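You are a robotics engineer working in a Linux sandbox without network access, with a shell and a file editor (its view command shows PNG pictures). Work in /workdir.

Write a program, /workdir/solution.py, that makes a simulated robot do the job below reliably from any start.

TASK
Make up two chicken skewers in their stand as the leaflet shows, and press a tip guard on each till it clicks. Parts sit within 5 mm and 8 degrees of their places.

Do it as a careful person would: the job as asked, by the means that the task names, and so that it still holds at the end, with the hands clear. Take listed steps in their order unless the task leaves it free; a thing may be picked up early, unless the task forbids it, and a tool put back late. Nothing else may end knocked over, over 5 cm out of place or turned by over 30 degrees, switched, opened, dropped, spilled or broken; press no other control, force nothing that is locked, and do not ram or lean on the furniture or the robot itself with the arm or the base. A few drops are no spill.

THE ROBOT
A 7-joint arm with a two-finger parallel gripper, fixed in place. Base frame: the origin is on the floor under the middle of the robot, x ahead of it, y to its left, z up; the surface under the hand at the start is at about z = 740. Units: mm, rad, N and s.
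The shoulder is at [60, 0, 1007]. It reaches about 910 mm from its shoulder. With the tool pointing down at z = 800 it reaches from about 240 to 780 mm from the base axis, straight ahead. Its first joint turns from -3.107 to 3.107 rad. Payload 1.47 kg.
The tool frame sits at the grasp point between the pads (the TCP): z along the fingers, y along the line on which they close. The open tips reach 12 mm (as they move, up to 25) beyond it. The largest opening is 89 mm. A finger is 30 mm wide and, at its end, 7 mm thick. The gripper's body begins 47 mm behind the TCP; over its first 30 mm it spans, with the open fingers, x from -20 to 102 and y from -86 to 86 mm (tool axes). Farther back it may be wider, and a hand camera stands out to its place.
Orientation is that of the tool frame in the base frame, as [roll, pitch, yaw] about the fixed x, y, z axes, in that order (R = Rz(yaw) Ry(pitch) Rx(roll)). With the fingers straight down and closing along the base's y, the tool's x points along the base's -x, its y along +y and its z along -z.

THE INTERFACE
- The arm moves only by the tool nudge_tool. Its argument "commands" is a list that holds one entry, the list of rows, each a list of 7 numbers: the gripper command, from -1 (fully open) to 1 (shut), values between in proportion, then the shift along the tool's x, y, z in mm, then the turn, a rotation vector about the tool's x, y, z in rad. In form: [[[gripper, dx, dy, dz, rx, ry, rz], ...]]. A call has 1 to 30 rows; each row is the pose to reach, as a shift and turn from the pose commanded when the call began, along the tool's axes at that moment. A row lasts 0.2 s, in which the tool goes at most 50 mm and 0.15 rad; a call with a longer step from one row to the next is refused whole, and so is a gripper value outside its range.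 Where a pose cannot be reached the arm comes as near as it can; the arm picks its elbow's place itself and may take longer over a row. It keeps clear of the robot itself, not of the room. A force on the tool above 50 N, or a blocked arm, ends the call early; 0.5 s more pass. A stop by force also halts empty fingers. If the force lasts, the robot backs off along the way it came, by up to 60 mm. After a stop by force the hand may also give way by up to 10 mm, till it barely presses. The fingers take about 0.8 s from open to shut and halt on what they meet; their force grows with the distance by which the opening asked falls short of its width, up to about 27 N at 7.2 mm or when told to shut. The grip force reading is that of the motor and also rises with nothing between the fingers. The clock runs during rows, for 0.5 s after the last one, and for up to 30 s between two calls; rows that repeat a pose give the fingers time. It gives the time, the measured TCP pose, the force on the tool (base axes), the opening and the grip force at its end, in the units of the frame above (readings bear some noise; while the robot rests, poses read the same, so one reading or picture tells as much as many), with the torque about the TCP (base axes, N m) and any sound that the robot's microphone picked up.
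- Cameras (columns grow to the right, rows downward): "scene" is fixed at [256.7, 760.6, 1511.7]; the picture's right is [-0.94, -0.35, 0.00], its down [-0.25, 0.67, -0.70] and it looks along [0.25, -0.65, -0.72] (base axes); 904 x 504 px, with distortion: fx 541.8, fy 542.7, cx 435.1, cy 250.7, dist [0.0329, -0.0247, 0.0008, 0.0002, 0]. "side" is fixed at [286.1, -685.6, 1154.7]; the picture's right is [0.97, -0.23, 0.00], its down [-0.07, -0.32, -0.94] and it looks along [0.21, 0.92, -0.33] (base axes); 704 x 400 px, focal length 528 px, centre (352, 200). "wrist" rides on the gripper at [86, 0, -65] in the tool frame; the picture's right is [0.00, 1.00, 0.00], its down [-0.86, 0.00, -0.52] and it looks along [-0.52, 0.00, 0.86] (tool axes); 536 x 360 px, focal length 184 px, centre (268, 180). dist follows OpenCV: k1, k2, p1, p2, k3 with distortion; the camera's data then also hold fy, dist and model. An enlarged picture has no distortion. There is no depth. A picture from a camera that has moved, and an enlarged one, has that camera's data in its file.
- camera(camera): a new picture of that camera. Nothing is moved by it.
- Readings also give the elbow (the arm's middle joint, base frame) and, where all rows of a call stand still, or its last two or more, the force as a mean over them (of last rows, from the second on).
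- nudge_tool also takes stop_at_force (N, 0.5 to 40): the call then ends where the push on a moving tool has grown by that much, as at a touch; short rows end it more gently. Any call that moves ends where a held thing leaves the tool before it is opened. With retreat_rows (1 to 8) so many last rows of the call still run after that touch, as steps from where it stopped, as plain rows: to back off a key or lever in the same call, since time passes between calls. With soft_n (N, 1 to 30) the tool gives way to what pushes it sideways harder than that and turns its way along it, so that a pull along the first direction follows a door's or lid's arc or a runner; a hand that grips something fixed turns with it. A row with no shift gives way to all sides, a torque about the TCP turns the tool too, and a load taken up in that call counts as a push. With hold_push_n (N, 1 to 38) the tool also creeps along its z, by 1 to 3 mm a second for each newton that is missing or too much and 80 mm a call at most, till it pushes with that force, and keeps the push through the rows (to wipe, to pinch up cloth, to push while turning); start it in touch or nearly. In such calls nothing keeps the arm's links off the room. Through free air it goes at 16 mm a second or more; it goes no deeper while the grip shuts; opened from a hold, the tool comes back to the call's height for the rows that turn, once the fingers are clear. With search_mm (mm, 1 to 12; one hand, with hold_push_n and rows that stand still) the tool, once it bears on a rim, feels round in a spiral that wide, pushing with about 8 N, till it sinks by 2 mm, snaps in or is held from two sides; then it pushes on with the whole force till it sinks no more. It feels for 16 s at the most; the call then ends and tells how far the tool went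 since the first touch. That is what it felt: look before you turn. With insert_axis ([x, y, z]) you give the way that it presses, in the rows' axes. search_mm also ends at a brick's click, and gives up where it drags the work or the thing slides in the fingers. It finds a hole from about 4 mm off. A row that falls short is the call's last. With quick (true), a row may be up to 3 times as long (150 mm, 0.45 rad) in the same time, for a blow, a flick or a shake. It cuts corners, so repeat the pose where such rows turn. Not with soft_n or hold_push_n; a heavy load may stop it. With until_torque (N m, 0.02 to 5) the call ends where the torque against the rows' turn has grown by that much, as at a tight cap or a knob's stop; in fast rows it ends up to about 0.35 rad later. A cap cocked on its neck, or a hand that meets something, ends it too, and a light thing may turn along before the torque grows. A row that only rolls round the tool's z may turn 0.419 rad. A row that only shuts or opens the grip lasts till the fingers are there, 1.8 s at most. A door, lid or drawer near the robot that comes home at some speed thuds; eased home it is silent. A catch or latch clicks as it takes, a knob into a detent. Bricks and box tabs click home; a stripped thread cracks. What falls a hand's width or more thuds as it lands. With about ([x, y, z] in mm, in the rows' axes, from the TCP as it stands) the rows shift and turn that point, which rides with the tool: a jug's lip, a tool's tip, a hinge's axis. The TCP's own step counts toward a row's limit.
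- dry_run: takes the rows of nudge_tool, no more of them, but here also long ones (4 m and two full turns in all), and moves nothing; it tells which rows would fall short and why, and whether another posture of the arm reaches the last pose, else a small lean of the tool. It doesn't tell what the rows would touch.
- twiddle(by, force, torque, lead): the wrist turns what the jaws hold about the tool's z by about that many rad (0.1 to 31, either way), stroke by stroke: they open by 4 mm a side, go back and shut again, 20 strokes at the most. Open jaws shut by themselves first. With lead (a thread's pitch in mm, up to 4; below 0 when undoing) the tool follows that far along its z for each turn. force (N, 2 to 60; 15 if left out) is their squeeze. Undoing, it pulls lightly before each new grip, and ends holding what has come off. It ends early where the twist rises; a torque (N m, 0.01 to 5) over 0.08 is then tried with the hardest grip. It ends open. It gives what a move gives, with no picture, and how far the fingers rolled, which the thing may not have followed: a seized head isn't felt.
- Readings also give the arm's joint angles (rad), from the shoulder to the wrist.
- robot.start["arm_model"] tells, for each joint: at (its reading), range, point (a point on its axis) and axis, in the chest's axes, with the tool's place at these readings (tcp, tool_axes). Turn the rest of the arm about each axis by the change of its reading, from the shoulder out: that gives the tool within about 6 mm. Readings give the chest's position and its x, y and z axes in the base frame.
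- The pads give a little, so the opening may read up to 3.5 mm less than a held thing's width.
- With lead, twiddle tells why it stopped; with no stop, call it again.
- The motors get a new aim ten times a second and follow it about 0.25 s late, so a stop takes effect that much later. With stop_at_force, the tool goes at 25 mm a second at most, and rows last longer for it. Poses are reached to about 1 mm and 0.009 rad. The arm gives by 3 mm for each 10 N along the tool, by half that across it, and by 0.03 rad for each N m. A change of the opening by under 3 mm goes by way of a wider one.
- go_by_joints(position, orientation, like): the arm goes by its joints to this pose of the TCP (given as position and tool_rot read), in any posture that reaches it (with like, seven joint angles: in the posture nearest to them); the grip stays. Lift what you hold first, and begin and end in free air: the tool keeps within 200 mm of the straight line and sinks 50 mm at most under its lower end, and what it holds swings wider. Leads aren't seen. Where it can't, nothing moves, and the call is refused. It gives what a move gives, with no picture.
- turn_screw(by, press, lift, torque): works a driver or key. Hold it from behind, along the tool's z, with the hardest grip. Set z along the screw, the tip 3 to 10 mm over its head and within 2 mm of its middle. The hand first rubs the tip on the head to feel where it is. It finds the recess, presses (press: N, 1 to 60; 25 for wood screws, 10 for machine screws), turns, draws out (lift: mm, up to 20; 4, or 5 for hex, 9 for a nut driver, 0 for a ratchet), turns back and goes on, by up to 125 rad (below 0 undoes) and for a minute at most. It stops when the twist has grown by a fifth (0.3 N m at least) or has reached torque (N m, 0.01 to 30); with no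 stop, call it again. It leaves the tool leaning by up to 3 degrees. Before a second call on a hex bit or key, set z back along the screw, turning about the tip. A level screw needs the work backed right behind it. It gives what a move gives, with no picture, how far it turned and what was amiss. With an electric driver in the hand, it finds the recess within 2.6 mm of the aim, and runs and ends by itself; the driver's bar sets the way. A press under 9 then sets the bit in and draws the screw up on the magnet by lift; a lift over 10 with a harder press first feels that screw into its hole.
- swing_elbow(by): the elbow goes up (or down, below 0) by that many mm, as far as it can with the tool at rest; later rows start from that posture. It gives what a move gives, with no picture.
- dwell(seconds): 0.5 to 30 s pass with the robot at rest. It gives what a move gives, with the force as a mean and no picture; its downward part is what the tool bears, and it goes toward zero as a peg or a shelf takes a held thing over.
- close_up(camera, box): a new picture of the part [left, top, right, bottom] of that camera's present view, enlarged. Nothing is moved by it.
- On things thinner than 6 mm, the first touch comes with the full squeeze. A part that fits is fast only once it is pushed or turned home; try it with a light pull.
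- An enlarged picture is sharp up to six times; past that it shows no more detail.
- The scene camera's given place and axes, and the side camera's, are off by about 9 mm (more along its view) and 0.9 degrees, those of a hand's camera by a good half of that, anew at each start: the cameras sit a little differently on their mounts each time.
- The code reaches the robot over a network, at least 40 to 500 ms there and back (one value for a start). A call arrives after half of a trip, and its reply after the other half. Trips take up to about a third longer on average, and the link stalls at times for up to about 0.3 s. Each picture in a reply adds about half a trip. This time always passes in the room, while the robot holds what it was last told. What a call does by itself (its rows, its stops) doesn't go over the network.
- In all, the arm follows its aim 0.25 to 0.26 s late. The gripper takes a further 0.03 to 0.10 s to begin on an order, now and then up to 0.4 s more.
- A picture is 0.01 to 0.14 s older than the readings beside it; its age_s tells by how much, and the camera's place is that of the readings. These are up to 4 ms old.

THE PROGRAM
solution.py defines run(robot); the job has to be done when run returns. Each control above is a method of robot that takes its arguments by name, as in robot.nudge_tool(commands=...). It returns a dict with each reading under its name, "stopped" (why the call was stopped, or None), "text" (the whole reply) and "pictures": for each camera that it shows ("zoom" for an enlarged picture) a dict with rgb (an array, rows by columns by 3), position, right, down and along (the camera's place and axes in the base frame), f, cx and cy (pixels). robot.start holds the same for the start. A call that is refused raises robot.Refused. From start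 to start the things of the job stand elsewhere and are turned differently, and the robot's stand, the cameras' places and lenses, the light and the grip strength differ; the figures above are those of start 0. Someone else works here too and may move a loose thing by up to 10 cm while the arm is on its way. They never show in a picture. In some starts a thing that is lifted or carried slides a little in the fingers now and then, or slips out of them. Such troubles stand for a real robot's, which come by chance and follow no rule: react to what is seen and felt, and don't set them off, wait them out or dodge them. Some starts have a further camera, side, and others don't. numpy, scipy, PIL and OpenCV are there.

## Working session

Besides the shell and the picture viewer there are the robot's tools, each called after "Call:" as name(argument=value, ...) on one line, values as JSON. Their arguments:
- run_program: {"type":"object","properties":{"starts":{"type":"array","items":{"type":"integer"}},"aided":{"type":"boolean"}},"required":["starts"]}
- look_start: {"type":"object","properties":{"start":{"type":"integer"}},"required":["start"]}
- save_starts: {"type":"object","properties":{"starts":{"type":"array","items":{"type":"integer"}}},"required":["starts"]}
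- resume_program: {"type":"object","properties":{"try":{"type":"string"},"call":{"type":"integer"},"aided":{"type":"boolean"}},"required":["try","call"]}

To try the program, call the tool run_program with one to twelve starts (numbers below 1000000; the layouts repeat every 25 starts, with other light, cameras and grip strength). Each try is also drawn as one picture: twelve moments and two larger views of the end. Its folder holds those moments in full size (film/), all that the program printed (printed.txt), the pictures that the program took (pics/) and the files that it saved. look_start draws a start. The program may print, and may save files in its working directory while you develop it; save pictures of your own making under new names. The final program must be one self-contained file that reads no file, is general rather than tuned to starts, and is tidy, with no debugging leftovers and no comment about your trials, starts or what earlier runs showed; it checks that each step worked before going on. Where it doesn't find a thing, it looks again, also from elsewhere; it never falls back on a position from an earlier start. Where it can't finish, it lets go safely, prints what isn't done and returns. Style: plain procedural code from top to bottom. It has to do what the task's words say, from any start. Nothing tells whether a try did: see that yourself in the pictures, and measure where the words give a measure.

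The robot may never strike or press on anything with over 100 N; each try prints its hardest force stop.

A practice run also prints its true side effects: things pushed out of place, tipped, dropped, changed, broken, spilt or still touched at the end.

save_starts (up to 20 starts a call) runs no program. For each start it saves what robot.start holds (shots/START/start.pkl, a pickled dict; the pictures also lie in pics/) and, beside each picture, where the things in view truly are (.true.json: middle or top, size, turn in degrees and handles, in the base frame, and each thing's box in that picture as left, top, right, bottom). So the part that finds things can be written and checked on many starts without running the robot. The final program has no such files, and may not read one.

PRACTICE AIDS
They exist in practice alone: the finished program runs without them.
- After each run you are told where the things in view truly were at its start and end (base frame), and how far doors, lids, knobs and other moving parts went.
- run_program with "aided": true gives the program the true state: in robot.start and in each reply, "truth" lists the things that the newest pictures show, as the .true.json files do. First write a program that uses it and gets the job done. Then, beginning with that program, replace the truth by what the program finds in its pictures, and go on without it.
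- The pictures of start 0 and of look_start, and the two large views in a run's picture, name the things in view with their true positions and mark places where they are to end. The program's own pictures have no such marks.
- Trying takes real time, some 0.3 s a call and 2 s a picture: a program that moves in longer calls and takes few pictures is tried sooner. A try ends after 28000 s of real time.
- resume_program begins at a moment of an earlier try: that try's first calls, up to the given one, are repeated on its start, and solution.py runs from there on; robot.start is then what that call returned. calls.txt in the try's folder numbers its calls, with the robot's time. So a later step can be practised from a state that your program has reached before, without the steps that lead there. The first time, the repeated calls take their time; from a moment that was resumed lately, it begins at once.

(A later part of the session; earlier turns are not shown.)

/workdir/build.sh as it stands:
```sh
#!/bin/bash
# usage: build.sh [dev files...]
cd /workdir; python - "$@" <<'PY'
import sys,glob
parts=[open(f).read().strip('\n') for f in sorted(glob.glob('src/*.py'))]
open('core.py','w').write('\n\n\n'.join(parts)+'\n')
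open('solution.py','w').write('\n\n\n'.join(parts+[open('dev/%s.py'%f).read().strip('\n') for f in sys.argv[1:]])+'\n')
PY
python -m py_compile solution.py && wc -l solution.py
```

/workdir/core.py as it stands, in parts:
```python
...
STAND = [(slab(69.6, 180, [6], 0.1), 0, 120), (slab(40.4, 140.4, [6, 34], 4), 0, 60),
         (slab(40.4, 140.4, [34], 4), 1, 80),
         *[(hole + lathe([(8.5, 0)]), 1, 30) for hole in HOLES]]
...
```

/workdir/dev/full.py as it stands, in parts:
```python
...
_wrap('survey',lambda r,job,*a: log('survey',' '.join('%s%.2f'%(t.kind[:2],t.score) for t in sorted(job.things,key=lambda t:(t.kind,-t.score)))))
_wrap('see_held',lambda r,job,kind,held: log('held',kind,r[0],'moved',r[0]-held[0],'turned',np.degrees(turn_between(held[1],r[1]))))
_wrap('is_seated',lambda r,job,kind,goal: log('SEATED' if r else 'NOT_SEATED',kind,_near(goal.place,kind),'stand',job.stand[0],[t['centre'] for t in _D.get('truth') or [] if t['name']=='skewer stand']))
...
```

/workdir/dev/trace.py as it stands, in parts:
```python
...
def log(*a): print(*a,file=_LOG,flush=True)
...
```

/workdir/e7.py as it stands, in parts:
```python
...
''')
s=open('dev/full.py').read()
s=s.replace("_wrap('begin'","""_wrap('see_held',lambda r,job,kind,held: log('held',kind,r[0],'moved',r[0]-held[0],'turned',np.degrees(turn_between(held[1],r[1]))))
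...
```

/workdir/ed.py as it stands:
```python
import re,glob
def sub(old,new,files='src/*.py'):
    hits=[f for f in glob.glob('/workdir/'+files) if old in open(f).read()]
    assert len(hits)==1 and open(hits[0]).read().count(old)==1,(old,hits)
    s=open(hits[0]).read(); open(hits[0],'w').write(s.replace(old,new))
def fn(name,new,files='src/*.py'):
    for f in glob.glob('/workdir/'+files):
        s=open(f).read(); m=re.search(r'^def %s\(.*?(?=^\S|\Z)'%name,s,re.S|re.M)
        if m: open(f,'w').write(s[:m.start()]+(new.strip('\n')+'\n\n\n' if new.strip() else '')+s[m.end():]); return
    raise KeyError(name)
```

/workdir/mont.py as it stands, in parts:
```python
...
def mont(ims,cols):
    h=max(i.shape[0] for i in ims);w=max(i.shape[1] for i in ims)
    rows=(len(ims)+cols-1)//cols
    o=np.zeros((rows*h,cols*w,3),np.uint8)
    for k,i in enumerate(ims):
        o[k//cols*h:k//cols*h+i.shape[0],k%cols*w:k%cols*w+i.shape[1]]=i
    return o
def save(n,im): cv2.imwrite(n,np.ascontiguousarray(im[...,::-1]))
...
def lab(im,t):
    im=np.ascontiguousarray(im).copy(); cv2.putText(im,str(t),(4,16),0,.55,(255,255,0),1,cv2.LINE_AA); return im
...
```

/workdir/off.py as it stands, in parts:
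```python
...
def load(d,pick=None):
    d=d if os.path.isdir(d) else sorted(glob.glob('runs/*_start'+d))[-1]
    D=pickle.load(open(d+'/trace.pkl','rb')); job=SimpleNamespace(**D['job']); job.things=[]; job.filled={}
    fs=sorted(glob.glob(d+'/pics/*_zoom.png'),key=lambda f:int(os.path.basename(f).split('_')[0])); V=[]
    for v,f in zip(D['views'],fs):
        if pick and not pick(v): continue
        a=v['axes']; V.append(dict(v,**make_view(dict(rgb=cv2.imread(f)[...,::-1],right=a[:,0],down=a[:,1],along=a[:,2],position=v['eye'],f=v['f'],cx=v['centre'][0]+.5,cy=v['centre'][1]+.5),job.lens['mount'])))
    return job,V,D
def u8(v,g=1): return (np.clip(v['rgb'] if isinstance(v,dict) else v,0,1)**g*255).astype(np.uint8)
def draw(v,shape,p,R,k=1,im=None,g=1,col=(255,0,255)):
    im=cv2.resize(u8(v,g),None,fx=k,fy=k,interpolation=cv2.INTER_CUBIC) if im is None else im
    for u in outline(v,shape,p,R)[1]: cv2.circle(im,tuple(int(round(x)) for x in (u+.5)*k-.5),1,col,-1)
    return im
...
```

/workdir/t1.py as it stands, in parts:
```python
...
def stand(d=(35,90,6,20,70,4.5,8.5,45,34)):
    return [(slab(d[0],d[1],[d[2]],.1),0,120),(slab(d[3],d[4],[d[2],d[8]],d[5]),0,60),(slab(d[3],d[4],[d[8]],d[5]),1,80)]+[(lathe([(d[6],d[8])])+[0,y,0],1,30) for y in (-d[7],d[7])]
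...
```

Call:
run_program(starts=[128,10,39,86,120,121,118,115], aided=true)

```text
start 128: the program ran to its end; ended at 114 s after 70 calls; force stops 0; side effects: skewer is still touched; picture: runs/025_start128/film.png
truly, at the start (base frame, mm): steel skewer middle [510.0, 255.0, 771.0], turned -45.0 degrees; chicken cube middle [258.0, 412.0, 766.0], turned 98.0 degrees; green pepper ring middle [335.0, 239.0, 763.0], turned -16.0 degrees; chicken cube middle [365.0, 543.0, 766.0], turned 87.0 degrees; cherry tomato middle [285.0, 368.0, 766.0], turned -133.0 degrees; chicken cube middle [53.0, 476.0, 755.0], turned -142.0 degrees; steel skewer middle [552.0, 213.0, 771.0], turned -45.0 degrees; chicken cube middle [214.0, 479.0, 766.0], turned -177.0 degrees; green pepper ring middle [552.0, 416.0, 763.0], turned 71.0 degrees; chicken cube middle [163.0, 619.0, 770.0], turned 84.0 degrees; cherry tomato middle [274.0, 311.0, 766.0], turned 72.0 degrees; chicken cube middle [322.0, 593.0, 766.0], turned 116.0 degrees; tip guard middle [146.0, 405.0, 749.0], turned 21.0 degrees; tip guard middle [593.0, 349.0, 763.0], turned -144.0 degrees; skewer stand middle [304.0, 502.0, 771.0], turned -45.0 degrees; long green board middle [290.0, 488.0, 756.0], turned -45.0 degrees
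truly, at the end (base frame, mm): steel skewer middle [272.0, 533.0, 910.0], turned -89.0 degrees; chicken cube middle [258.0, 412.0, 766.0], turned 98.0 degrees; green pepper ring middle [335.0, 239.0, 763.0], turned -16.0 degrees; chicken cube middle [365.0, 543.0, 766.0], turned 87.0 degrees; cherry tomato middle [285.0, 368.0, 766.0], turned -133.0 degrees; chicken cube middle [53.0, 476.0, 755.0], turned -142.0 degrees; steel skewer middle [552.0, 213.0, 771.0], turned -45.0 degrees; chicken cube middle [214.0, 479.0, 766.0], turned -177.0 degrees; green pepper ring middle [552.0, 416.0, 763.0], turned 71.0 degrees; chicken cube middle [163.0, 619.0, 770.0], turned 84.0 degrees; cherry tomato middle [274.0, 311.0, 766.0], turned 72.0 degrees; chicken cube middle [322.0, 593.0, 766.0], turned 116.0 degrees; tip guard middle [146.0, 405.0, 749.0], turned 21.0 degrees; tip guard middle [593.0, 349.0, 763.0], turned -144.0 degrees; skewer stand middle [304.0, 502.0, 771.0], turned -45.0 degrees; long green board middle [290.0, 488.0, 756.0], turned -45.0 degrees
e.axes[2], -way.axes[2]]) or held.seen
           ~~~~~~~~^^^^^^^^^^^^^^^^^^^^^^^^^^^^^^^^^^^^^^^^^^^^^^^^^^^^^^^^^^
  File "solution.py", line 1199, in _g
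    r=f(*a,**k); after(r,*a,**k); return r
                 ~~~~~^^^^^^^^^^
TypeError: <lambda>() takes 4 positional arguments but 5 were given

start 10: the program ran to its end; ended at 163 s after 100 calls; force stops 0; side effects: none; picture: runs/025_start10/film.png
truly, at the start (base frame, mm): steel skewer middle [441.0, -230.0, 771.0], turned -90.0 degrees; chicken cube middle [569.0, 57.0, 766.0], turned 67.0 degrees; green pepper ring middle [407.0, -375.0, 752.0], turned -7.0 degrees; chicken cube middle [368.0, 31.0, 766.0], turned 164.0 degrees; cherry tomato middle [471.0, -94.0, 770.0], turned -166.0 degrees; chicken cube middle [312.0, 65.0, 766.0], turned -47.0 degrees; steel skewer middle [441.0, -290.0, 771.0], turned -90.0 degrees; chicken cube middle [391.0, 135.0, 766.0], turned -115.0 degrees; green pepper ring middle [362.0, -152.0, 763.0], turned 132.0 degrees; chicken cube middle [486.0, 406.0, 770.0], turned -97.0 degrees; cherry tomato middle [305.0, -79.0, 766.0], turned -12.0 degrees; chicken cube middle [315.0, 177.0, 766.0], turned 175.0 degrees; tip guard middle [287.0, -1.0, 749.0], turned 163.0 degrees; tip guard middle [366.0, -33.0, 763.0], turned -93.0 degrees; skewer stand middle [470.0, 90.0, 771.0], turned -90.0 degrees; long green board middle [450.0, 90.0, 756.0], turned -90.0 degrees
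truly, at the end (base frame, mm): steel skewer middle [441.0, -230.0, 771.0], turned -90.0 degrees; chicken cube middle [569.0, 57.0, 766.0], turned 67.0 degrees; green pepper ring middle [407.0, -375.0, 752.0], turned -7.0 degrees; chicken cube middle [368.0, 31.0, 766.0], turned 164.0 degrees; cherry tomato middle [471.0, -94.0, 770.0], turned -166.0 degrees; chicken cube middle [312.0, 65.0, 766.0], turned -47.0 degrees; steel skewer middle [441.0, -290.0, 771.0], turned -90.0 degrees; chicken cube middle [391.0, 135.0, 766.0], turned -115.0 degrees; green pepper ring middle [362.0, -152.0, 763.0], turned 132.0 degrees; chicken cube middle [486.0, 406.0, 770.0], turned -97.0 degrees; cherry tomato middle [305.0, -79.0, 766.0], turned -12.0 degrees; chicken cube middle [315.0, 177.0, 766.0], turned 175.0 degrees; tip guard middle [287.0, -1.0, 749.0], turned 163.0 degrees; tip guard middle [366.0, -33.0, 763.0], turned -93.0 degrees; skewer stand middle [470.0, 90.0, 771.0], turned -90.0 degrees; steel vegetable tray middle [480.0, -110.0, 760.0], turned -90.0 degrees
Stopped: the stand was not found.
Not done: skewer (left), skewer (right), chicken (left), chicken (right), pepper (left), pepper (right), chicken (left), chicken (right), tomato (left), tomato (right), chicken (left), chicken (right), guard (left), guard (right)

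start 39: the program ran to its end; ended at 112 s after 70 calls; force stops 0; side effects: skewer is still touched; picture: runs/025_start39/film.png
truly, at the start (base frame, mm): steel skewer middle [474.0, 291.0, 771.0], turned -45.0 degrees; chicken cube middle [166.0, 600.0, 766.0], turned -142.0 degrees; green pepper ring middle [291.0, 339.0, 763.0], turned -165.0 degrees; chicken cube middle [288.0, 428.0, 766.0], turned 39.0 degrees; cherry tomato middle [277.0, 656.0, 766.0], turned -172.0 degrees; chicken cube middle [-11.0, 610.0, 766.0], turned -143.0 degrees; steel skewer middle [517.0, 248.0, 771.0], turned -45.0 degrees; chicken cube middle [72.0, 557.0, 766.0], turned -49.0 degrees; green pepper ring middle [289.0, 258.0, 749.0], turned -66.0 degrees; chicken cube middle [151.0, 528.0, 766.0], turned 86.0 degrees; cherry tomato middle [562.0, 212.0, 766.0], turned 11.0 degrees; chicken cube middle [311.0, 611.0, 766.0], turned 48.0 degrees; tip guard middle [512.0, 127.0, 749.0], turned -86.0 degrees; tip guard middle [368.0, 565.0, 763.0], turned -25.0 degrees; skewer stand middle [269.0, 537.0, 771.0], turned -45.0 degrees; long green board middle [255.0, 523.0, 756.0], turned -45.0 degrees
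truly, at the end (base frame, mm): steel skewer middle [237.0, 568.0, 910.0], turned -89.0 degrees; chicken cube middle [166.0, 600.0, 766.0], turned -142.0 degrees; green pepper ring middle [291.0, 339.0, 763.0], turned -165.0 degrees; chicken cube middle [288.0, 428.0, 766.0], turned 39.0 degrees; cherry tomato middle [277.0, 656.0, 766.0], turned -172.0 degrees; chicken cube middle [-11.0, 610.0, 766.0], turned -143.0 degrees; steel skewer middle [517.0, 248.0, 771.0], turned -45.0 degrees; chicken cube middle [72.0, 557.0, 766.0], turned -49.0 degrees; green pepper ring middle [289.0, 258.0, 749.0], turned -66.0 degrees; chicken cube middle [151.0, 528.0, 766.0], turned 86.0 degrees; cherry tomato middle [562.0, 212.0, 766.0], turned 11.0 degrees; chicken cube middle [311.0, 611.0, 766.0], turned 48.0 degrees; tip guard middle [512.0, 127.0, 749.0], turned -86.0 degrees; tip guard middle [368.0, 565.0, 763.0], turned -25.0 degrees; skewer stand middle [269.0, 537.0, 771.0], turned -45.0 degrees; long green board middle [255.0, 523.0, 756.0], turned -45.0 degrees
e.axes[2], -way.axes[2]]) or held.seen
           ~~~~~~~~^^^^^^^^^^^^^^^^^^^^^^^^^^^^^^^^^^^^^^^^^^^^^^^^^^^^^^^^^^
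  File "solution.py", line 1199, in _g
    r=f(*a,**k); after(r,*a,**k); return r
                 ~~~~~^^^^^^^^^^
TypeError: <lambda>() takes 4 positional arguments but 5 were given

start 86: the program ran to its end; ended at 202 s after 142 calls; force stops 0; side effects: skewer is still touched; picture: runs/025_start86/film.png
truly, at the start (base frame, mm): steel skewer middle [545.0, 220.0, 771.0], turned -45.0 degrees; chicken cube middle [200.0, 375.0, 766.0], turned 136.0 degrees; green pepper ring middle [445.0, 240.0, 763.0], turned 95.0 degrees; chicken cube middle [54.0, 536.0, 766.0], turned -123.0 degrees; cherry tomato middle [423.0, 188.0, 766.0], turned 118.0 degrees; chicken cube middle [255.0, 453.0, 766.0], turned -55.0 degrees; steel skewer middle [588.0, 177.0, 771.0], turned -45.0 degrees; chicken cube middle [433.0, 482.0, 766.0], turned 124.0 degrees; green pepper ring middle [407.0, 287.0, 763.0], turned -33.0 degrees; chicken cube middle [204.0, 486.0, 766.0], turned 133.0 degrees; cherry tomato middle [544.0, 320.0, 770.0], turned 132.0 degrees; chicken cube middle [353.0, 566.0, 766.0], turned -54.0 degrees; tip guard middle [308.0, 296.0, 763.0], turned -147.0 degrees; tip guard middle [621.0, 363.0, 763.0], turned -121.0 degrees; steel meat tray middle [148.0, 629.0, 760.0], turned -45.0 degrees; skewer stand middle [339.0, 467.0, 771.0], turned -45.0 degrees
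truly, at the end (base frame, mm): steel skewer middle [565.0, 241.0, 771.0], turned -46.0 degrees; chicken cube middle [200.0, 375.0, 766.0], turned 136.0 degrees; green pepper ring middle [445.0, 240.0, 763.0], turned 95.0 degrees; chicken cube middle [54.0, 536.0, 766.0], turned -122.0 degrees; cherry tomato middle [423.0, 188.0, 766.0], turned 118.0 degrees; chicken cube middle [255.0, 453.0, 766.0], turned -54.0 degrees; steel skewer middle [307.0, 500.0, 906.0], turned -10.0 degrees; chicken cube middle [433.0, 482.0, 766.0], turned 124.0 degrees; green pepper ring middle [407.0, 287.0, 763.0], turned -33.0 degrees; chicken cube middle [204.0, 486.0, 766.0], turned 133.0 degrees; cherry tomato middle [544.0, 320.0, 770.0], turned 132.0 degrees; chicken cube middle [353.0, 566.0, 766.0], turned -54.0 degrees; tip guard middle [308.0, 296.0, 763.0], turned -147.0 degrees; tip guard middle [621.0, 363.0, 763.0], turned -121.0 degrees; skewer stand middle [339.0, 467.0, 771.0], turned -45.0 degrees; long green board middle [325.0, 453.0, 756.0], turned -45.0 degrees
e.axes[2], -way.axes[2]]) or held.seen
           ~~~~~~~~^^^^^^^^^^^^^^^^^^^^^^^^^^^^^^^^^^^^^^^^^^^^^^^^^^^^^^^^^^
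  File "solution.py", line 1199, in _g
    r=f(*a,**k); after(r,*a,**k); return r
                 ~~~~~^^^^^^^^^^
TypeError: <lambda>() takes 4 positional arguments but 5 were given

start 120: the program ran to its end; ended at 96 s after 70 calls; force stops 0; side effects: skewer is still touched; picture: runs/025_start120/film.png
truly, at the start (base frame, mm): steel skewer middle [441.0, -130.0, 771.0], turned -90.0 degrees; chicken cube middle [542.0, 250.0, 766.0], turned 66.0 degrees; green pepper ring middle [381.0, -58.0, 763.0], turned 83.0 degrees; chicken cube middle [328.0, 541.0, 766.0], turned -130.0 degrees; cherry tomato middle [571.0, 18.0, 766.0], turned 166.0 degrees; chicken cube middle [396.0, 351.0, 770.0], turned 5.0 degrees; steel skewer middle [441.0, -190.0, 771.0], turned -90.0 degrees; chicken cube middle [320.0, 294.0, 766.0], turned -170.0 degrees; green pepper ring middle [340.0, 69.0, 763.0], turned -140.0 degrees; chicken cube middle [486.0, 506.0, 770.0], turned -97.0 degrees; cherry tomato middle [504.0, 48.0, 770.0], turned 19.0 degrees; chicken cube middle [317.0, 409.0, 766.0], turned 87.0 degrees; tip guard middle [278.0, 119.0, 749.0], turned -70.0 degrees; tip guard middle [301.0, 161.0, 763.0], turned 29.0 degrees; steel meat tray middle [450.0, 440.0, 760.0], turned -90.0 degrees
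truly, at the end (base frame, mm): steel skewer middle [471.0, 235.0, 910.0], turned 30.0 degrees; chicken cube middle [542.0, 250.0, 766.0], turned 66.0 degrees; green pepper ring middle [381.0, -58.0, 763.0], turned 83.0 degrees; chicken cube middle [328.0, 541.0, 766.0], turned -130.0 degrees; cherry tomato middle [571.0, 18.0, 766.0], turned 166.0 degrees; chicken cube middle [396.0, 351.0, 770.0], turned 5.0 degrees; steel skewer middle [441.0, -190.0, 771.0], turned -90.0 degrees; chicken cube middle [320.0, 294.0, 766.0], turned -170.0 degrees; green pepper ring middle [340.0, 69.0, 763.0], turned -140.0 degrees; chicken cube middle [486.0, 506.0, 770.0], turned -97.0 degrees; cherry tomato middle [504.0, 48.0, 770.0], turned 19.0 degrees; chicken cube middle [317.0, 409.0, 766.0], turned 87.0 degrees; tip guard middle [278.0, 119.0, 749.0], turned -70.0 degrees; tip guard middle [301.0, 161.0, 763.0], turned 29.0 degrees; skewer stand middle [470.0, 190.0, 771.0], turned -90.0 degrees; long green board middle [450.0, 190.0, 756.0], turned -90.0 degrees
e.axes[2], -way.axes[2]]) or held.seen
           ~~~~~~~~^^^^^^^^^^^^^^^^^^^^^^^^^^^^^^^^^^^^^^^^^^^^^^^^^^^^^^^^^^
  File "solution.py", line 1199, in _g
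    r=f(*a,**k); after(r,*a,**k); return r
                 ~~~~~^^^^^^^^^^
TypeError: <lambda>() takes 4 positional arguments but 5 were given

start 121: the program ran to its end; ended at 95 s after 72 calls; force stops 0; side effects: skewer is still touched; picture: runs/025_start121/film.png
truly, at the start (base frame, mm): steel skewer middle [441.0, -80.0, 771.0], turned -90.0 degrees; chicken cube middle [546.0, 260.0, 766.0], turned 131.0 degrees; green pepper ring middle [361.0, -10.0, 763.0], turned -10.0 degrees; chicken cube middle [372.0, 348.0, 766.0], turned -103.0 degrees; cherry tomato middle [326.0, 198.0, 766.0], turned -106.0 degrees; chicken cube middle [320.0, 395.0, 766.0], turned -39.0 degrees; steel skewer middle [441.0, -140.0, 771.0], turned -90.0 degrees; chicken cube middle [339.0, 250.0, 766.0], turned 178.0 degrees; green pepper ring middle [572.0, 94.0, 763.0], turned 85.0 degrees; chicken cube middle [561.0, 311.0, 766.0], turned -73.0 degrees; cherry tomato middle [380.0, 107.0, 766.0], turned 0.0 degrees; chicken cube middle [326.0, 473.0, 766.0], turned -156.0 degrees; tip guard middle [545.0, 199.0, 763.0], turned 110.0 degrees; tip guard middle [281.0, 234.0, 749.0], turned -110.0 degrees; steel vegetable tray middle [480.0, 40.0, 760.0], turned -90.0 degrees; skewer stand middle [470.0, 240.0, 771.0], turned -90.0 degrees
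truly, at the end (base frame, mm): steel skewer middle [471.0, 286.0, 912.0], turned -119.0 degrees; chicken cube middle [546.0, 260.0, 766.0], turned 131.0 degrees; green pepper ring middle [361.0, -10.0, 763.0], turned -10.0 degrees; chicken cube middle [372.0, 348.0, 766.0], turned -103.0 degrees; cherry tomato middle [326.0, 198.0, 766.0], turned -106.0 degrees; chicken cube middle [320.0, 395.0, 766.0], turned -39.0 degrees; steel skewer middle [441.0, -140.0, 771.0], turned -90.0 degrees; chicken cube middle [339.0, 250.0, 766.0], turned 178.0 degrees; green pepper ring middle [572.0, 94.0, 763.0], turned 85.0 degrees; chicken cube middle [561.0, 311.0, 766.0], turned -73.0 degrees; cherry tomato middle [380.0, 107.0, 766.0], turned 0.0 degrees; chicken cube middle [326.0, 473.0, 766.0], turned -156.0 degrees; tip guard middle [545.0, 199.0, 763.0], turned 110.0 degrees; tip guard middle [281.0, 234.0, 749.0], turned -110.0 degrees; skewer stand middle [470.0, 240.0, 771.0], turned -90.0 degrees; long green board middle [450.0, 240.0, 756.0], turned -90.0 degrees
e.axes[2], -way.axes[2]]) or held.seen
           ~~~~~~~~^^^^^^^^^^^^^^^^^^^^^^^^^^^^^^^^^^^^^^^^^^^^^^^^^^^^^^^^^^
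  File "solution.py", line 1199, in _g
    r=f(*a,**k); after(r,*a,**k); return r
                 ~~~~~^^^^^^^^^^
TypeError: <lambda>() takes 4 positional arguments but 5 were given

start 118: the program ran to its end; ended at 105 s after 74 calls; force stops 0; side effects: skewer is still touched; picture: runs/025_start118/film.png
truly, at the start (base frame, mm): steel skewer middle [397.0, -439.0, 771.0], turned -135.0 degrees; chicken cube middle [732.0, -65.0, 770.0], turned -160.0 degrees; green pepper ring middle [389.0, -359.0, 763.0], turned 156.0 degrees; chicken cube middle [492.0, -167.0, 766.0], turned -171.0 degrees; cherry tomato middle [278.0, -482.0, 766.0], turned -43.0 degrees; chicken cube middle [757.0, -263.0, 766.0], turned 147.0 degrees; steel skewer middle [354.0, -482.0, 771.0], turned -135.0 degrees; chicken cube middle [671.0, 6.0, 766.0], turned -122.0 degrees; green pepper ring middle [387.0, -228.0, 754.0], turned 41.0 degrees; chicken cube middle [878.0, -21.0, 770.0], turned -142.0 degrees; cherry tomato middle [552.0, -206.0, 766.0], turned 134.0 degrees; chicken cube middle [646.0, -88.0, 766.0], turned 1.0 degrees; tip guard middle [617.0, -443.0, 763.0], turned 105.0 degrees; tip guard middle [339.0, -308.0, 763.0], turned -171.0 degrees; skewer stand middle [643.0, -233.0, 771.0], turned -135.0 degrees; long green board middle [629.0, -219.0, 756.0], turned -135.0 degrees
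truly, at the end (base frame, mm): steel skewer middle [675.0, -202.0, 908.0], turned -175.0 degrees; chicken cube middle [732.0, -65.0, 770.0], turned -160.0 degrees; green pepper ring middle [389.0, -359.0, 763.0], turned 156.0 degrees; chicken cube middle [492.0, -167.0, 766.0], turned -171.0 degrees; cherry tomato middle [278.0, -482.0, 766.0], turned -43.0 degrees; chicken cube middle [757.0, -263.0, 766.0], turned 147.0 degrees; steel skewer middle [354.0, -481.0, 771.0], turned -135.0 degrees; chicken cube middle [671.0, 6.0, 766.0], turned -122.0 degrees; green pepper ring middle [387.0, -228.0, 754.0], turned 41.0 degrees; chicken cube middle [878.0, -21.0, 770.0], turned -142.0 degrees; cherry tomato middle [552.0, -206.0, 766.0], turned 134.0 degrees; chicken cube middle [646.0, -88.0, 766.0], turned 1.0 degrees; tip guard middle [617.0, -443.0, 763.0], turned 105.0 degrees; tip guard middle [339.0, -308.0, 763.0], turned -171.0 degrees; skewer stand middle [643.0, -233.0, 771.0], turned -135.0 degrees; long green board middle [629.0, -219.0, 756.0], turned -135.0 degrees
e.axes[2], -way.axes[2]]) or held.seen
           ~~~~~~~~^^^^^^^^^^^^^^^^^^^^^^^^^^^^^^^^^^^^^^^^^^^^^^^^^^^^^^^^^^
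  File "solution.py", line 1199, in _g
    r=f(*a,**k); after(r,*a,**k); return r
                 ~~~~~^^^^^^^^^^
TypeError: <lambda>() takes 4 positional arguments but 5 were given

start 115: the program ran to its end; ended at 128 s after 70 calls; force stops 0; side effects: skewer is still touched; picture: runs/025_start115/film.png
truly, at the start (base frame, mm): steel skewer middle [510.0, 255.0, 771.0], turned -45.0 degrees; chicken cube middle [328.0, 604.0, 766.0], turned 40.0 degrees; green pepper ring middle [336.0, 209.0, 749.0], turned 18.0 degrees; chicken cube middle [180.0, 507.0, 766.0], turned -175.0 degrees; cherry tomato middle [372.0, 546.0, 766.0], turned 126.0 degrees; chicken cube middle [63.0, 524.0, 766.0], turned 120.0 degrees; steel skewer middle [552.0, 213.0, 771.0], turned -45.0 degrees; chicken cube middle [23.0, 577.0, 766.0], turned 1.0 degrees; green pepper ring middle [293.0, 313.0, 763.0], turned -46.0 degrees; chicken cube middle [92.0, 737.0, 770.0], turned -52.0 degrees; cherry tomato middle [232.0, 445.0, 766.0], turned -41.0 degrees; chicken cube middle [122.0, 583.0, 770.0], turned 57.0 degrees; tip guard middle [175.0, 371.0, 749.0], turned 124.0 degrees; tip guard middle [371.0, 227.0, 763.0], turned -128.0 degrees; steel vegetable tray middle [453.0, 368.0, 760.0], turned -45.0 degrees; skewer stand middle [304.0, 502.0, 771.0], turned -45.0 degrees
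truly, at the end (base frame, mm): steel skewer middle [273.0, 535.0, 911.0], turned -89.0 degrees; chicken cube middle [328.0, 604.0, 766.0], turned 40.0 degrees; green pepper ring middle [336.0, 209.0, 749.0], turned 18.0 degrees; chicken cube middle [180.0, 507.0, 766.0], turned -175.0 degrees; cherry tomato middle [372.0, 546.0, 766.0], turned 126.0 degrees; chicken cube middle [63.0, 524.0, 766.0], turned 120.0 degrees; steel skewer middle [552.0, 213.0, 771.0], turned -45.0 degrees; chicken cube middle [23.0, 577.0, 766.0], turned 1.0 degrees; green pepper ring middle [293.0, 313.0, 763.0], turned -46.0 degrees; chicken cube middle [92.0, 737.0, 770.0], turned -52.0 degrees; cherry tomato middle [232.0, 445.0, 766.0], turned -41.0 degrees; chicken cube middle [122.0, 583.0, 770.0], turned 57.0 degrees; tip guard middle [175.0, 371.0, 749.0], turned 124.0 degrees; tip guard middle [371.0, 227.0, 763.0], turned -128.0 degrees; skewer stand middle [304.0, 502.0, 771.0], turned -45.0 degrees; long green board middle [290.0, 488.0, 756.0], turned -45.0 degrees
e.axes[2], -way.axes[2]]) or held.seen
           ~~~~~~~~^^^^^^^^^^^^^^^^^^^^^^^^^^^^^^^^^^^^^^^^^^^^^^^^^^^^^^^^^^
  File "solution.py", line 1199, in _g
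    r=f(*a,**k); after(r,*a,**k); return r
                 ~~~~~^^^^^^^^^^
TypeError: <lambda>() takes 4 positional arguments but 5 were given
```

```bash
cd /workdir && python - <<'E'
from ed import *
sub("lambda r,job,kind,held: log('held'","lambda r,job,kind,held,*a: log('HELD_FAILED',kind) if r is None else log('held'",'dev/full.py')
E
./build.sh trace full; grep -E "fit measure|REFUSED" runs/025_start10/trace.txt | cut -c1-100 | head -7; grep -c measure_stand/travel runs/025_start10/trace.txt; for d in runs/025_*; do echo -n "$(basename $d | cut -c10-):$(grep -c measure_stand/travel $d/trace.txt):$(grep 'fit measure' $d/trace.txt | awk '{print $3}' | sort | tail -1) "; done; echo; grep -E "^(pose|plan|NEW|PICK|HELD|survey)|fit pick|stopped" runs/025_start86/trace.txt | cut -c1-150; cat > t38.py <<'E'
from off import *
job,V,D=load('runs/025_start10',lambda v:v['n']<10 and 'measure_stand' in v['stack'])
print(job.stand[0],job.lens['mount'][0])
save('v/a.png',mont([lab(draw(v,STAND,*job.stand),v['n']) for v in V[:6]],3))
E
python t38.py
```

```text
1230 solution.py
   fit measure_stand q-0.00 [ 0.64  0.06 -3.56]
   fit measure_stand q0.00 [ 0.55 -5.61 -7.28]
   fit measure_stand q0.00 [ 0.6  -0.99 -3.65]
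   REFUSED go_by_joints find_fixtures/measure_stand/travel/swing {'position': array([ 252.35, -240.4
   REFUSED go_by_joints find_fixtures/measure_stand/travel/swing {'position': array([ 252.35, -240.4
   fit measure_stand q-0.13 [-2.52 -1.58 -8.21]
   fit measure_stand q-0.12 [ -4.19  -4.64 -10.94]
30
10:30:q0.00 115:6:q0.41 118:6:q0.43 120:7:q0.46 121:7:q0.44 128:6:q0.44 39:6:q0.48 86:6:q0.46 
survey ch1.05 ch1.04 ch1.04 ch1.03 ch1.03 ch1.03 gu1.01 gu0.90 gu0.64 pe1.16 pe1.14 sk1.04 sk1.03 to1.09
pose skewer [22, 23, 24] [545.11 221.08 770.59] tilt90 q0.59 TRUTH skewer d[-0.1 -1.1  0.4] yaw-45 tilt90
pose skewer [25, 26, 27] [545.62 220.99 771.12] tilt90 q0.56 TRUTH skewer d[-0.6 -1.  -0.1] yaw-45 tilt90
plan skewer [497.67 172.77 771.36] cost0.2 hold [ 8.8   0.   18.37] tilt78 az -135->-90 open 25.9 goal [307.23 499.42 856.53]
   fit pick_up q0.51 [-0.71 -0.41 -0.43]
   fit pick_up q0.64 [-0.24  0.19  0.  ]
NEWPLACE ('steel skewer', 565.0, 241.0, 771.0) -46.0 84
survey ch1.05 ch1.04 ch1.03 ch1.03 ch1.03 ch1.03 gu0.99 gu0.90 gu0.61 gu0.58 gu0.48 gu0.45 pe1.16 pe1.14 sk1.03 sk0.97 to1.08
pose skewer [49, 50, 51] [564.37 241.93 770.96] tilt84 q0.56 TRUTH skewer d[ 0.6 -0.9  0. ] yaw-46 tilt84
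pose skewer [52, 53, 54] [564.2  241.49 771.29] tilt84 q0.52 TRUTH skewer d[ 0.8 -0.5 -0.3] yaw-46 tilt84
plan skewer [516.29 193.77 764.14] cost3.6 hold [-3.34 -0.   20.3 ] tilt65 az -135->150 open 11.9 goal [307.23 499.42 856.53]
pose skewer [56, 57, 58] [587.28 178.85 770.91] tilt90 q0.55 TRUTH skewer d[-0.3 -0.8  0.1] yaw-45 tilt90
pose skewer [59, 60, 61] [587.81 178.96 771.63] tilt90 q0.55 TRUTH skewer d[-0.8 -1.  -0.6] yaw-45 tilt90
plan skewer [539.75 130.85 771.85] cost0.2 hold [ 8.8  -0.   18.37] tilt78 az -135->-90 open 25.9 goal [307.23 499.42 856.53]
   fit pick_up q0.56 [-0.28 -0.25 -0.1 ]
   fit pick_up q0.64 [-0.41 -0.37  0.  ]
[ 308.94 -262.49  763.02] [-1.84  5.24 -1.66]
```

View /workdir/v/a.png

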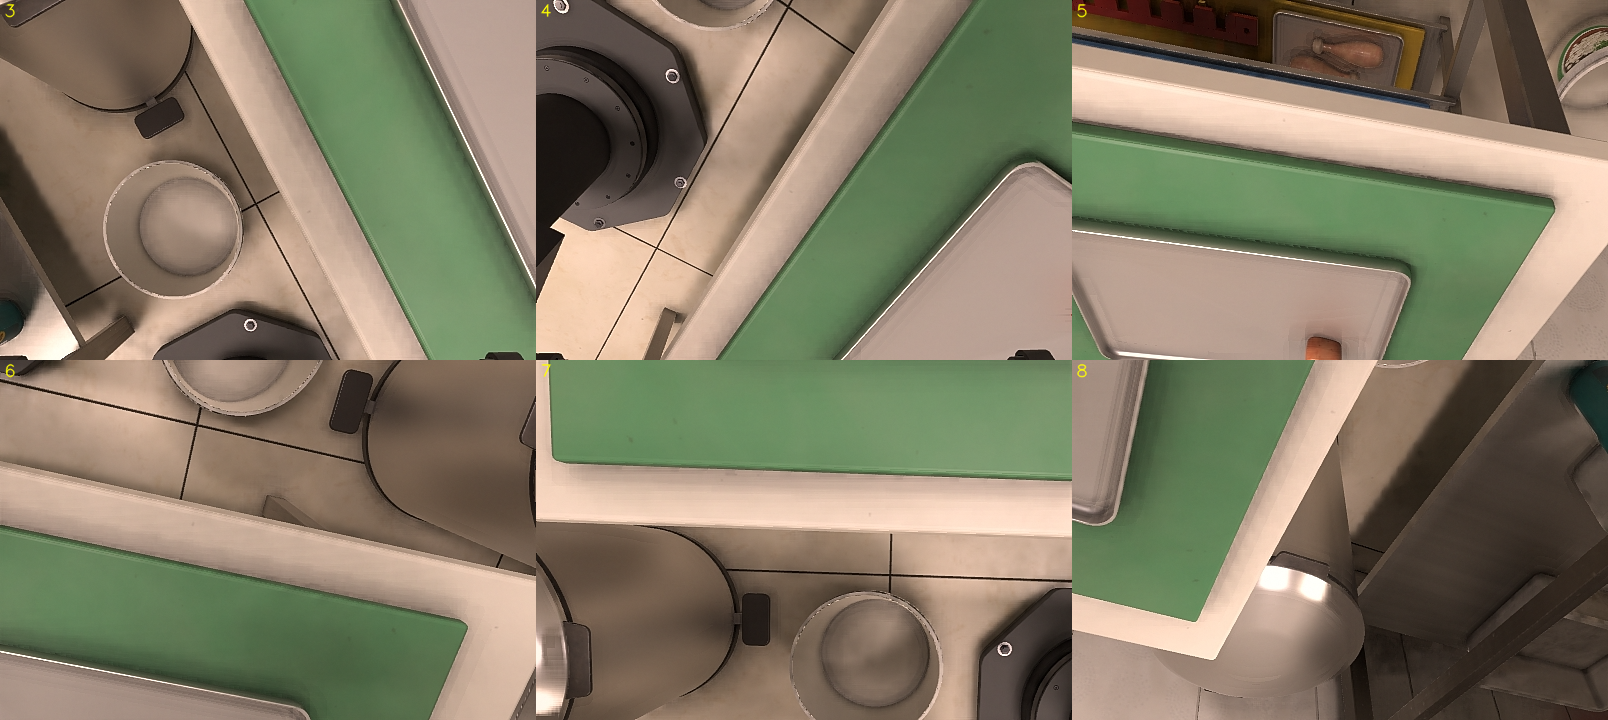

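```bash
cd /workdir && grep -A12 -m1 "fit pick_up q0.64" runs/025_start86/trace.txt | cut -c1-170 | grep -v "fit see"; cat > t38.py <<'E'
from off import *
job,V,D=load('runs/025_start10',lambda v:v['n']<3)
ims=[u8(v) for v in V]
for v in V:
    sm=cv2.GaussianBlur(v['rgb'],(0,0),1); h,s,_=cv2.split(cv2.cvtColor(sm,cv2.COLOR_RGB2HSV)); r,g,b=cv2.split(np.log(sm+.02))
    old=(h>105)&(h<175)&(s>.2); new=(2*g-r-b>.22)&(g>r+.03)&(g>b)
    ims.append(u8(np.dstack([old,new,old]).astype(float)))
save('v/a.png',cv2.resize(mont(ims,3),None,fx=.7,fy=.7,interpolation=cv2.INTER_AREA))
E
python t38.py; grep -l find_rectangle t*.py
```

```text
   fit pick_up q0.64 [-0.24  0.19  0.  ]
  #61 t86 add_part/pick_up/glide [553.5, 228.8, 786.2] F [0.6, 0.0, -0.1] gap 26.3  
  #62 t88 pick_up/set_fingers/glide [553.6, 228.8, 786.4] F [0.6, -0.1, -0.3] gap 4.1  {'mean force': [0.04, -0.14, 0.06]}
   view 29 ['see_held'] TRUTH skewer d[-0.1 -0.4  0.3] yaw-45 tilt90
held skewer [ 8.64  0.76 17.95] moved [0.31 0.76 0.06] turned [ 0.03 -0.03 -0.12]
  #64 t90 pick_up/withdraw/glide [553.6, 228.5, 843.5] F [0.0, -0.1, -0.8] gap 4.1  
  #65 t92 pick_up/withdraw/glide [554.6, 232.5, 1046.0] F [-0.2, 0.4, -1.0] gap 0.1  {'heard': 'thud'}
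  #66 t93 look/travel/swing [554.3, 232.2, 1046.8] F [0.0, 0.5, -0.1] gap 0.1 the held thing left the tool; the commanded pose is now the measured one 
NEWPLACE ('steel skewer', 565.0, 241.0, 771.0) -46.0 84
   best is_seated skewer q-0.08 [-0.64 -0.18 -1.34]
   fit follow_stand q0.30 [ 0.13 -0.46  0.  ]
   best is_seated skewer q-0.11 [-0.38 -0.68 -1.05]
t5.py
t6.py
```

View /workdir/v/a.png

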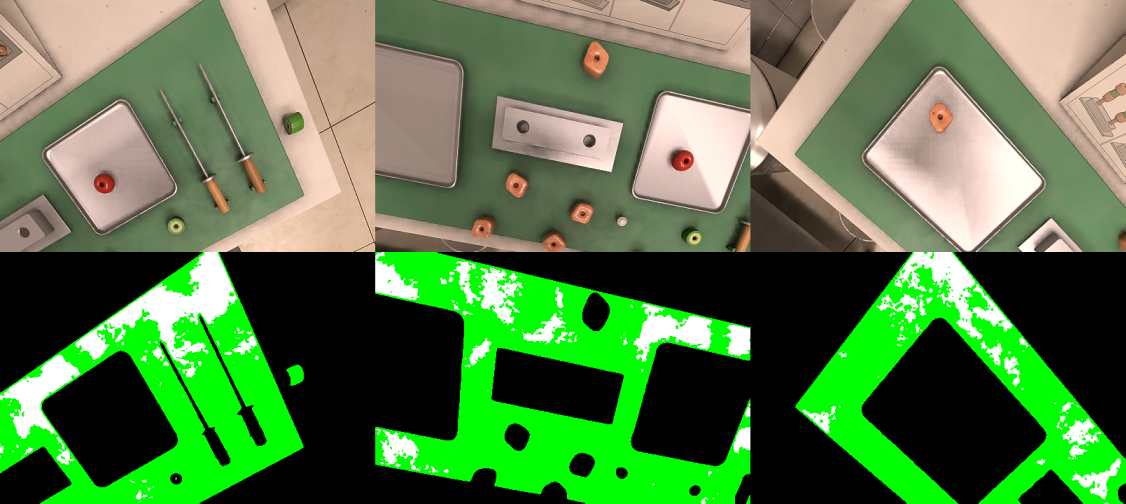

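```bash
cd /workdir && cat src/30_look.py && cat build.sh && ls
```

```text
def make_view(picture, mount):
    rgb = picture["rgb"].astype(np.float32) / 255
    axes = np.column_stack([picture["right"], picture["down"], picture["along"]])
    tone = cv2.cvtColor(rgb, cv2.COLOR_RGB2Lab) * np.float32([1, 2, 2])
    return dict(rgb=rgb, tone=cv2.GaussianBlur(tone, (0, 0), 0.8), eye=np.array(picture["position"], float),
                axes=Rotation.from_matrix(axes).as_matrix(), mount=mount, f=picture["f"],
                centre=np.array([picture["cx"], picture["cy"]]) - 0.5)


def snap(job, target, span, share=1.0):
    """Enlarged wrist picture that shows about span mm around the target, from the upper share of the view."""
    lens = dict(job.lens, eye=job.place + job.axes @ job.lens["eye"], axes=job.axes @ job.lens["axes"])
    size = np.array(lens["rgb"].shape[1::-1])
    depth = (target - lens["eye"]) @ lens["axes"][:, 2]
    half = size / 2 * np.clip(span * lens["f"] / depth / size[1], 1 / 6, 0.98)
    middle = np.maximum(np.minimum(project(lens, target), size * [1, share] - half), half)
    box = np.concatenate([middle - half, middle + half]).tolist()
    return make_view(job.robot.close_up(camera="wrist", box=box)["pictures"]["zoom"], lens["mount"])


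def eye_place(job, over, nearest=380, farthest=730):
    """The place for the wrist camera, at travel height and within reach, that is nearest over a point."""
    radius = np.clip(distance(over, job.shoulder), nearest, farthest)
    return np.append(job.shoulder[:2] + radius * unit((over - job.shoulder)[:2]), TRAVEL_HEIGHT + 110)


def look(job, target, offset, span):
    """Picture of the target from above, the camera standing off by about offset; None if out of reach."""
    outward = (target + offset - job.shoulder) * [1, 1, 0]
    for limits in ((), (430, 660), (480, 590)):
        eye = eye_place(job, target + offset, *limits)
        tilt = np.arctan2((eye - target) @ unit(outward), eye[2] - target[2]) - 15 * DEGREE
        axes = hand_axes(heading(outward), np.clip(tilt, -45 * DEGREE, 10 * DEGREE))
        place = eye - axes @ job.lens["eye"]
        place[2] = TRAVEL_HEIGHT + 29
        joints = postures(job, place, axes)
        if joints and travel(job, place, axes, joints[0]):
            return snap(job, target, span, 0.555)
    return None


def ground_grid(place, axes, size, pitch):
    """Points of a level grid round a place; rows run along the axes' y."""
    x, y = np.meshgrid(*[np.arange(-side / 2, side / 2 + pitch / 2, pitch) for side in size])
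    return place + x[..., None] * axes[:, 0] + y[..., None] * axes[:, 1]


def in_picture(view, points):
    pixels = project(view, points)
    return np.all((pixels > 1) & (pixels < np.array(view["rgb"].shape[1::-1]) - 2), -1)


def greenness(views, grid):
    """For each grid point: 1 where the views show the board's green, -1 where not, 0 if unseen."""
    votes, counts = np.zeros((2, *grid.shape[:2]), np.float32)
    for view in views:
        hue, saturation, _ = cv2.split(cv2.cvtColor(cv2.GaussianBlur(view["rgb"], (0, 0), 1), cv2.COLOR_RGB2HSV))
        green = np.float32((hue > 105) & (hue < 175) & (saturation > 0.2))
        seen = in_picture(view, grid)
        votes += seen * (2 * sample(green, project(view, grid)) - 1)
        counts += seen
    return votes / np.maximum(counts, 1)


def colour_gains(views, grid):
    """Factors that undo the camera's colour cast and brightness, judged by the board."""
    colours = [sample(view["rgb"], project(view, grid))[greenness([view], grid) > 0.9] for view in views]
    return BOARD_COLOUR / np.median(np.concatenate(colours), 0)


def find_rectangle(views, sign, size, place, headings, area, pitch):
    """Pose of the best green (sign 1) or green-rimmed (-1) rectangle of a size."""
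    inner = np.array(size[::-1]) // (2 * pitch) * 2 + 1
    inside = np.pad(np.ones(inner, np.float32), 3)
    band = inside - np.pad(np.ones(inner - 6, np.float32), 6)
    pattern = (inside / inside.sum() + band / band.sum()) / 4 - (1 - inside) / (1 - inside).sum() / 2
    found = []
    for angle in headings:
        grid = ground_grid(place, turn(angle * UP), area, pitch)
        scores = sign * cv2.filter2D(greenness(views, grid), -1, pattern, borderType=cv2.BORDER_CONSTANT)
        found.append((grid.reshape(-1, 3)[scores.argmax()], turn(angle * UP), scores.max()))
    return max(found, key=lambda entry: entry[2])[:2]


def find_board(job, pictures):
    """Locate the green board roughly in the pictures, then in wrist views that cover it. Gives those views."""
    centre = job.shoulder * [1, 1, 0] + (TABLE_TOP + BOARD_SIZE[2]) * UP
    views = [make_view(picture, [np.zeros(3), np.eye(3)]) for picture in pictures]
    place, axes = find_rectangle(views, 1, BOARD_SIZE[:2], centre, np.arange(0, np.pi, 0.06), (2200, 2200), 10)
    angles = heading(axes[:, 0] * np.sign(axes[:, 0] @ (place - centre))) + np.linspace(-0.1, 0.1, 11)
    views = [view for view in (look(job, place + y * axes[:, 1], 0, 380) for y in (-300, 0, 300)) if view]
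    job.board = find_rectangle(views, 1, BOARD_SIZE[:2], place, angles, (600, 1300), 6)
    return views


def measure_stand(job, views):
    """Find the stand, and with close views from all round it also how the wrist camera sits."""
    angles = heading(job.board[1][:, 0]) + np.linspace(-0.3, 0.3, 21)
    place, axes = find_rectangle(views, -1, (70, 180), job.board[0], angles, BOARD_SIZE[:2], 3)
    top, close = place + 34 * UP, []
    for bearing, tilt, height, aside in ((0, -25, 240, 0), (60, 0, 220, 0), (130, 20, 190, 30), (130, -10, 280, -50),
                                         (-60, -25, 280, 60), (-130, 20, 190, -30), (-130, -5, 230, 40)):
        azimuth = heading(top - job.shoulder) + bearing * DEGREE
        hand = hand_axes(azimuth, tilt * DEGREE)
        eye = top + turn(azimuth * UP) @ [height * np.tan((tilt + 22) * DEGREE), -aside, height]
        joints = postures(job, eye - hand @ job.lens["eye"], hand)
        if joints and travel(job, eye - hand @ job.lens["eye"], hand, joints[0]):
            close.append(snap(job, top, 175))
    fits = []
    for reaches in ([14, 12, 10], [24, 20, 16, 12, 10], [10, 10, 10]):
        job.lens["mount"][:] = np.zeros(3), np.eye(3)
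        fits.append((*fit(close, STAND, place, axes, reaches + [8, 6, 4, 3, 2, 1.5, 1, 1, 1],
                          np.eye(6)[[0, 1, 2, 5]], job.lens["mount"]), list(job.lens["mount"])))
    *job.stand, quality, job.lens["mount"][:] = max(fits, key=lambda entry: entry[2])
    return len(close) >= 5 and quality > 0.35


def find_fixtures(job):
    """Measure the board, the stand and the trays."""
    pictures = list(job.robot.start["pictures"].values())
    for bearing in (0, 0.8, -0.8, 0):
        views = find_board(job, pictures)
        if measure_stand(job, views):
            break
        look(job, turn(bearing * UP) @ [550, 0, TABLE_TOP], 0, 380)
        pictures += [job.robot.camera(camera=name)["pictures"][name] for name in ("scene", "wrist")]
    else:
        raise RuntimeError("the stand was not found")
    level = np.append(job.board[0][:2], job.stand[0][2])
    job.board = fit(views, [(slab(*BOARD_SIZE[:2], [0], 1), 0, 400)], level, job.board[1],
                    [16, 12, 8, 5, 3, 2], ON_TABLE)[:2]
    job.gains = colour_gains(views, ground_grid(*job.board, BOARD_SIZE[:2], 10))
    angles = heading(job.board[1][:, 0]) + np.linspace(-0.3, 0.3, 21)
    job.trays = []
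    for size in TRAY_SIZES:
        place, axes = find_rectangle(views, -1, size, job.board[0], angles, BOARD_SIZE[:2], 3)
        job.trays.append(fit(views, [(slab(*size, [1, 12], 14), 0, 120)], place, axes, [6, 4, 3, 2], ON_TABLE)[:2])
    job.ground = fixed_relief(job)


def hole_place(job, side):
    return job.stand[0] + job.stand[1] @ HOLES[side]


def follow_stand(job, views):
    """Check in the views that the stand is where it was, and measure it anew if not."""
    reaches = [6, 4, 3, 2, 1.5, 1]
    place, _, quality = fit(views, STAND, *job.stand, reaches, ON_TABLE)
    if quality > FAINT_FIT / 2 and distance(place, job.stand[0]) < 1.5:
        return
    views = look_round(job, job.stand[0], 380)
    angles = heading(job.stand[1][:, 0]) + np.linspace(-0.5, 0.5, 31)
    starts = job.stand, find_rectangle(views, -1, (70, 180), job.stand[0], angles, (300, 410), 3)
    *pose, quality = max((fit(views, STAND, *start, [12, 9] + reaches, ON_TABLE) for start in starts),
                         key=lambda entry: entry[2])
    if quality > FAINT_FIT / 2:
        job.stand = pose
        job.ground = fixed_relief(job)
#!/bin/bash
# usage: build.sh [dev files...]
cd /workdir; python - "$@" <<'PY'
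import sys,glob
parts=[open(f).read().strip('\n') for f in sorted(glob.glob('src/*.py'))]
open('core.py','w').write('\n\n\n'.join(parts)+'\n')
open('solution.py','w').write('\n\n\n'.join(parts+[open('dev/%s.py'%f).read().strip('\n') for f in sys.argv[1:]])+'\n')
PY
python -m py_compile solution.py && wc -l solution.py
__pycache__
arm.py
build.sh
core.py
dev
dev0.py
e1.py
e2.py
e3.py
e4.py
e5.py
e6.py
e7.py
e8.py
ed.py
ik0.py
lib0.py
mont.py
off.py
pics
plan_all.sh
rep.py
runs
shots
solution.py
src
start0
t1.py
t10.py
t11.py
t12.py
t13.py
t14.py
t15.py
t16.py
t17.py
t18.py
t19.py
t2.py
t20.py
t21.py
t22.py
t23.py
t24.py
t25.py
t26.py
t27.py
t28.py
t29.py
t3.py
t30.py
t31.py
t32.py
t33.py
t34.py
t35.py
t36.py
t37.py
t38.py
t4.py
t5.py
t6.py
t7.py
t8.py
t9.py
v
```

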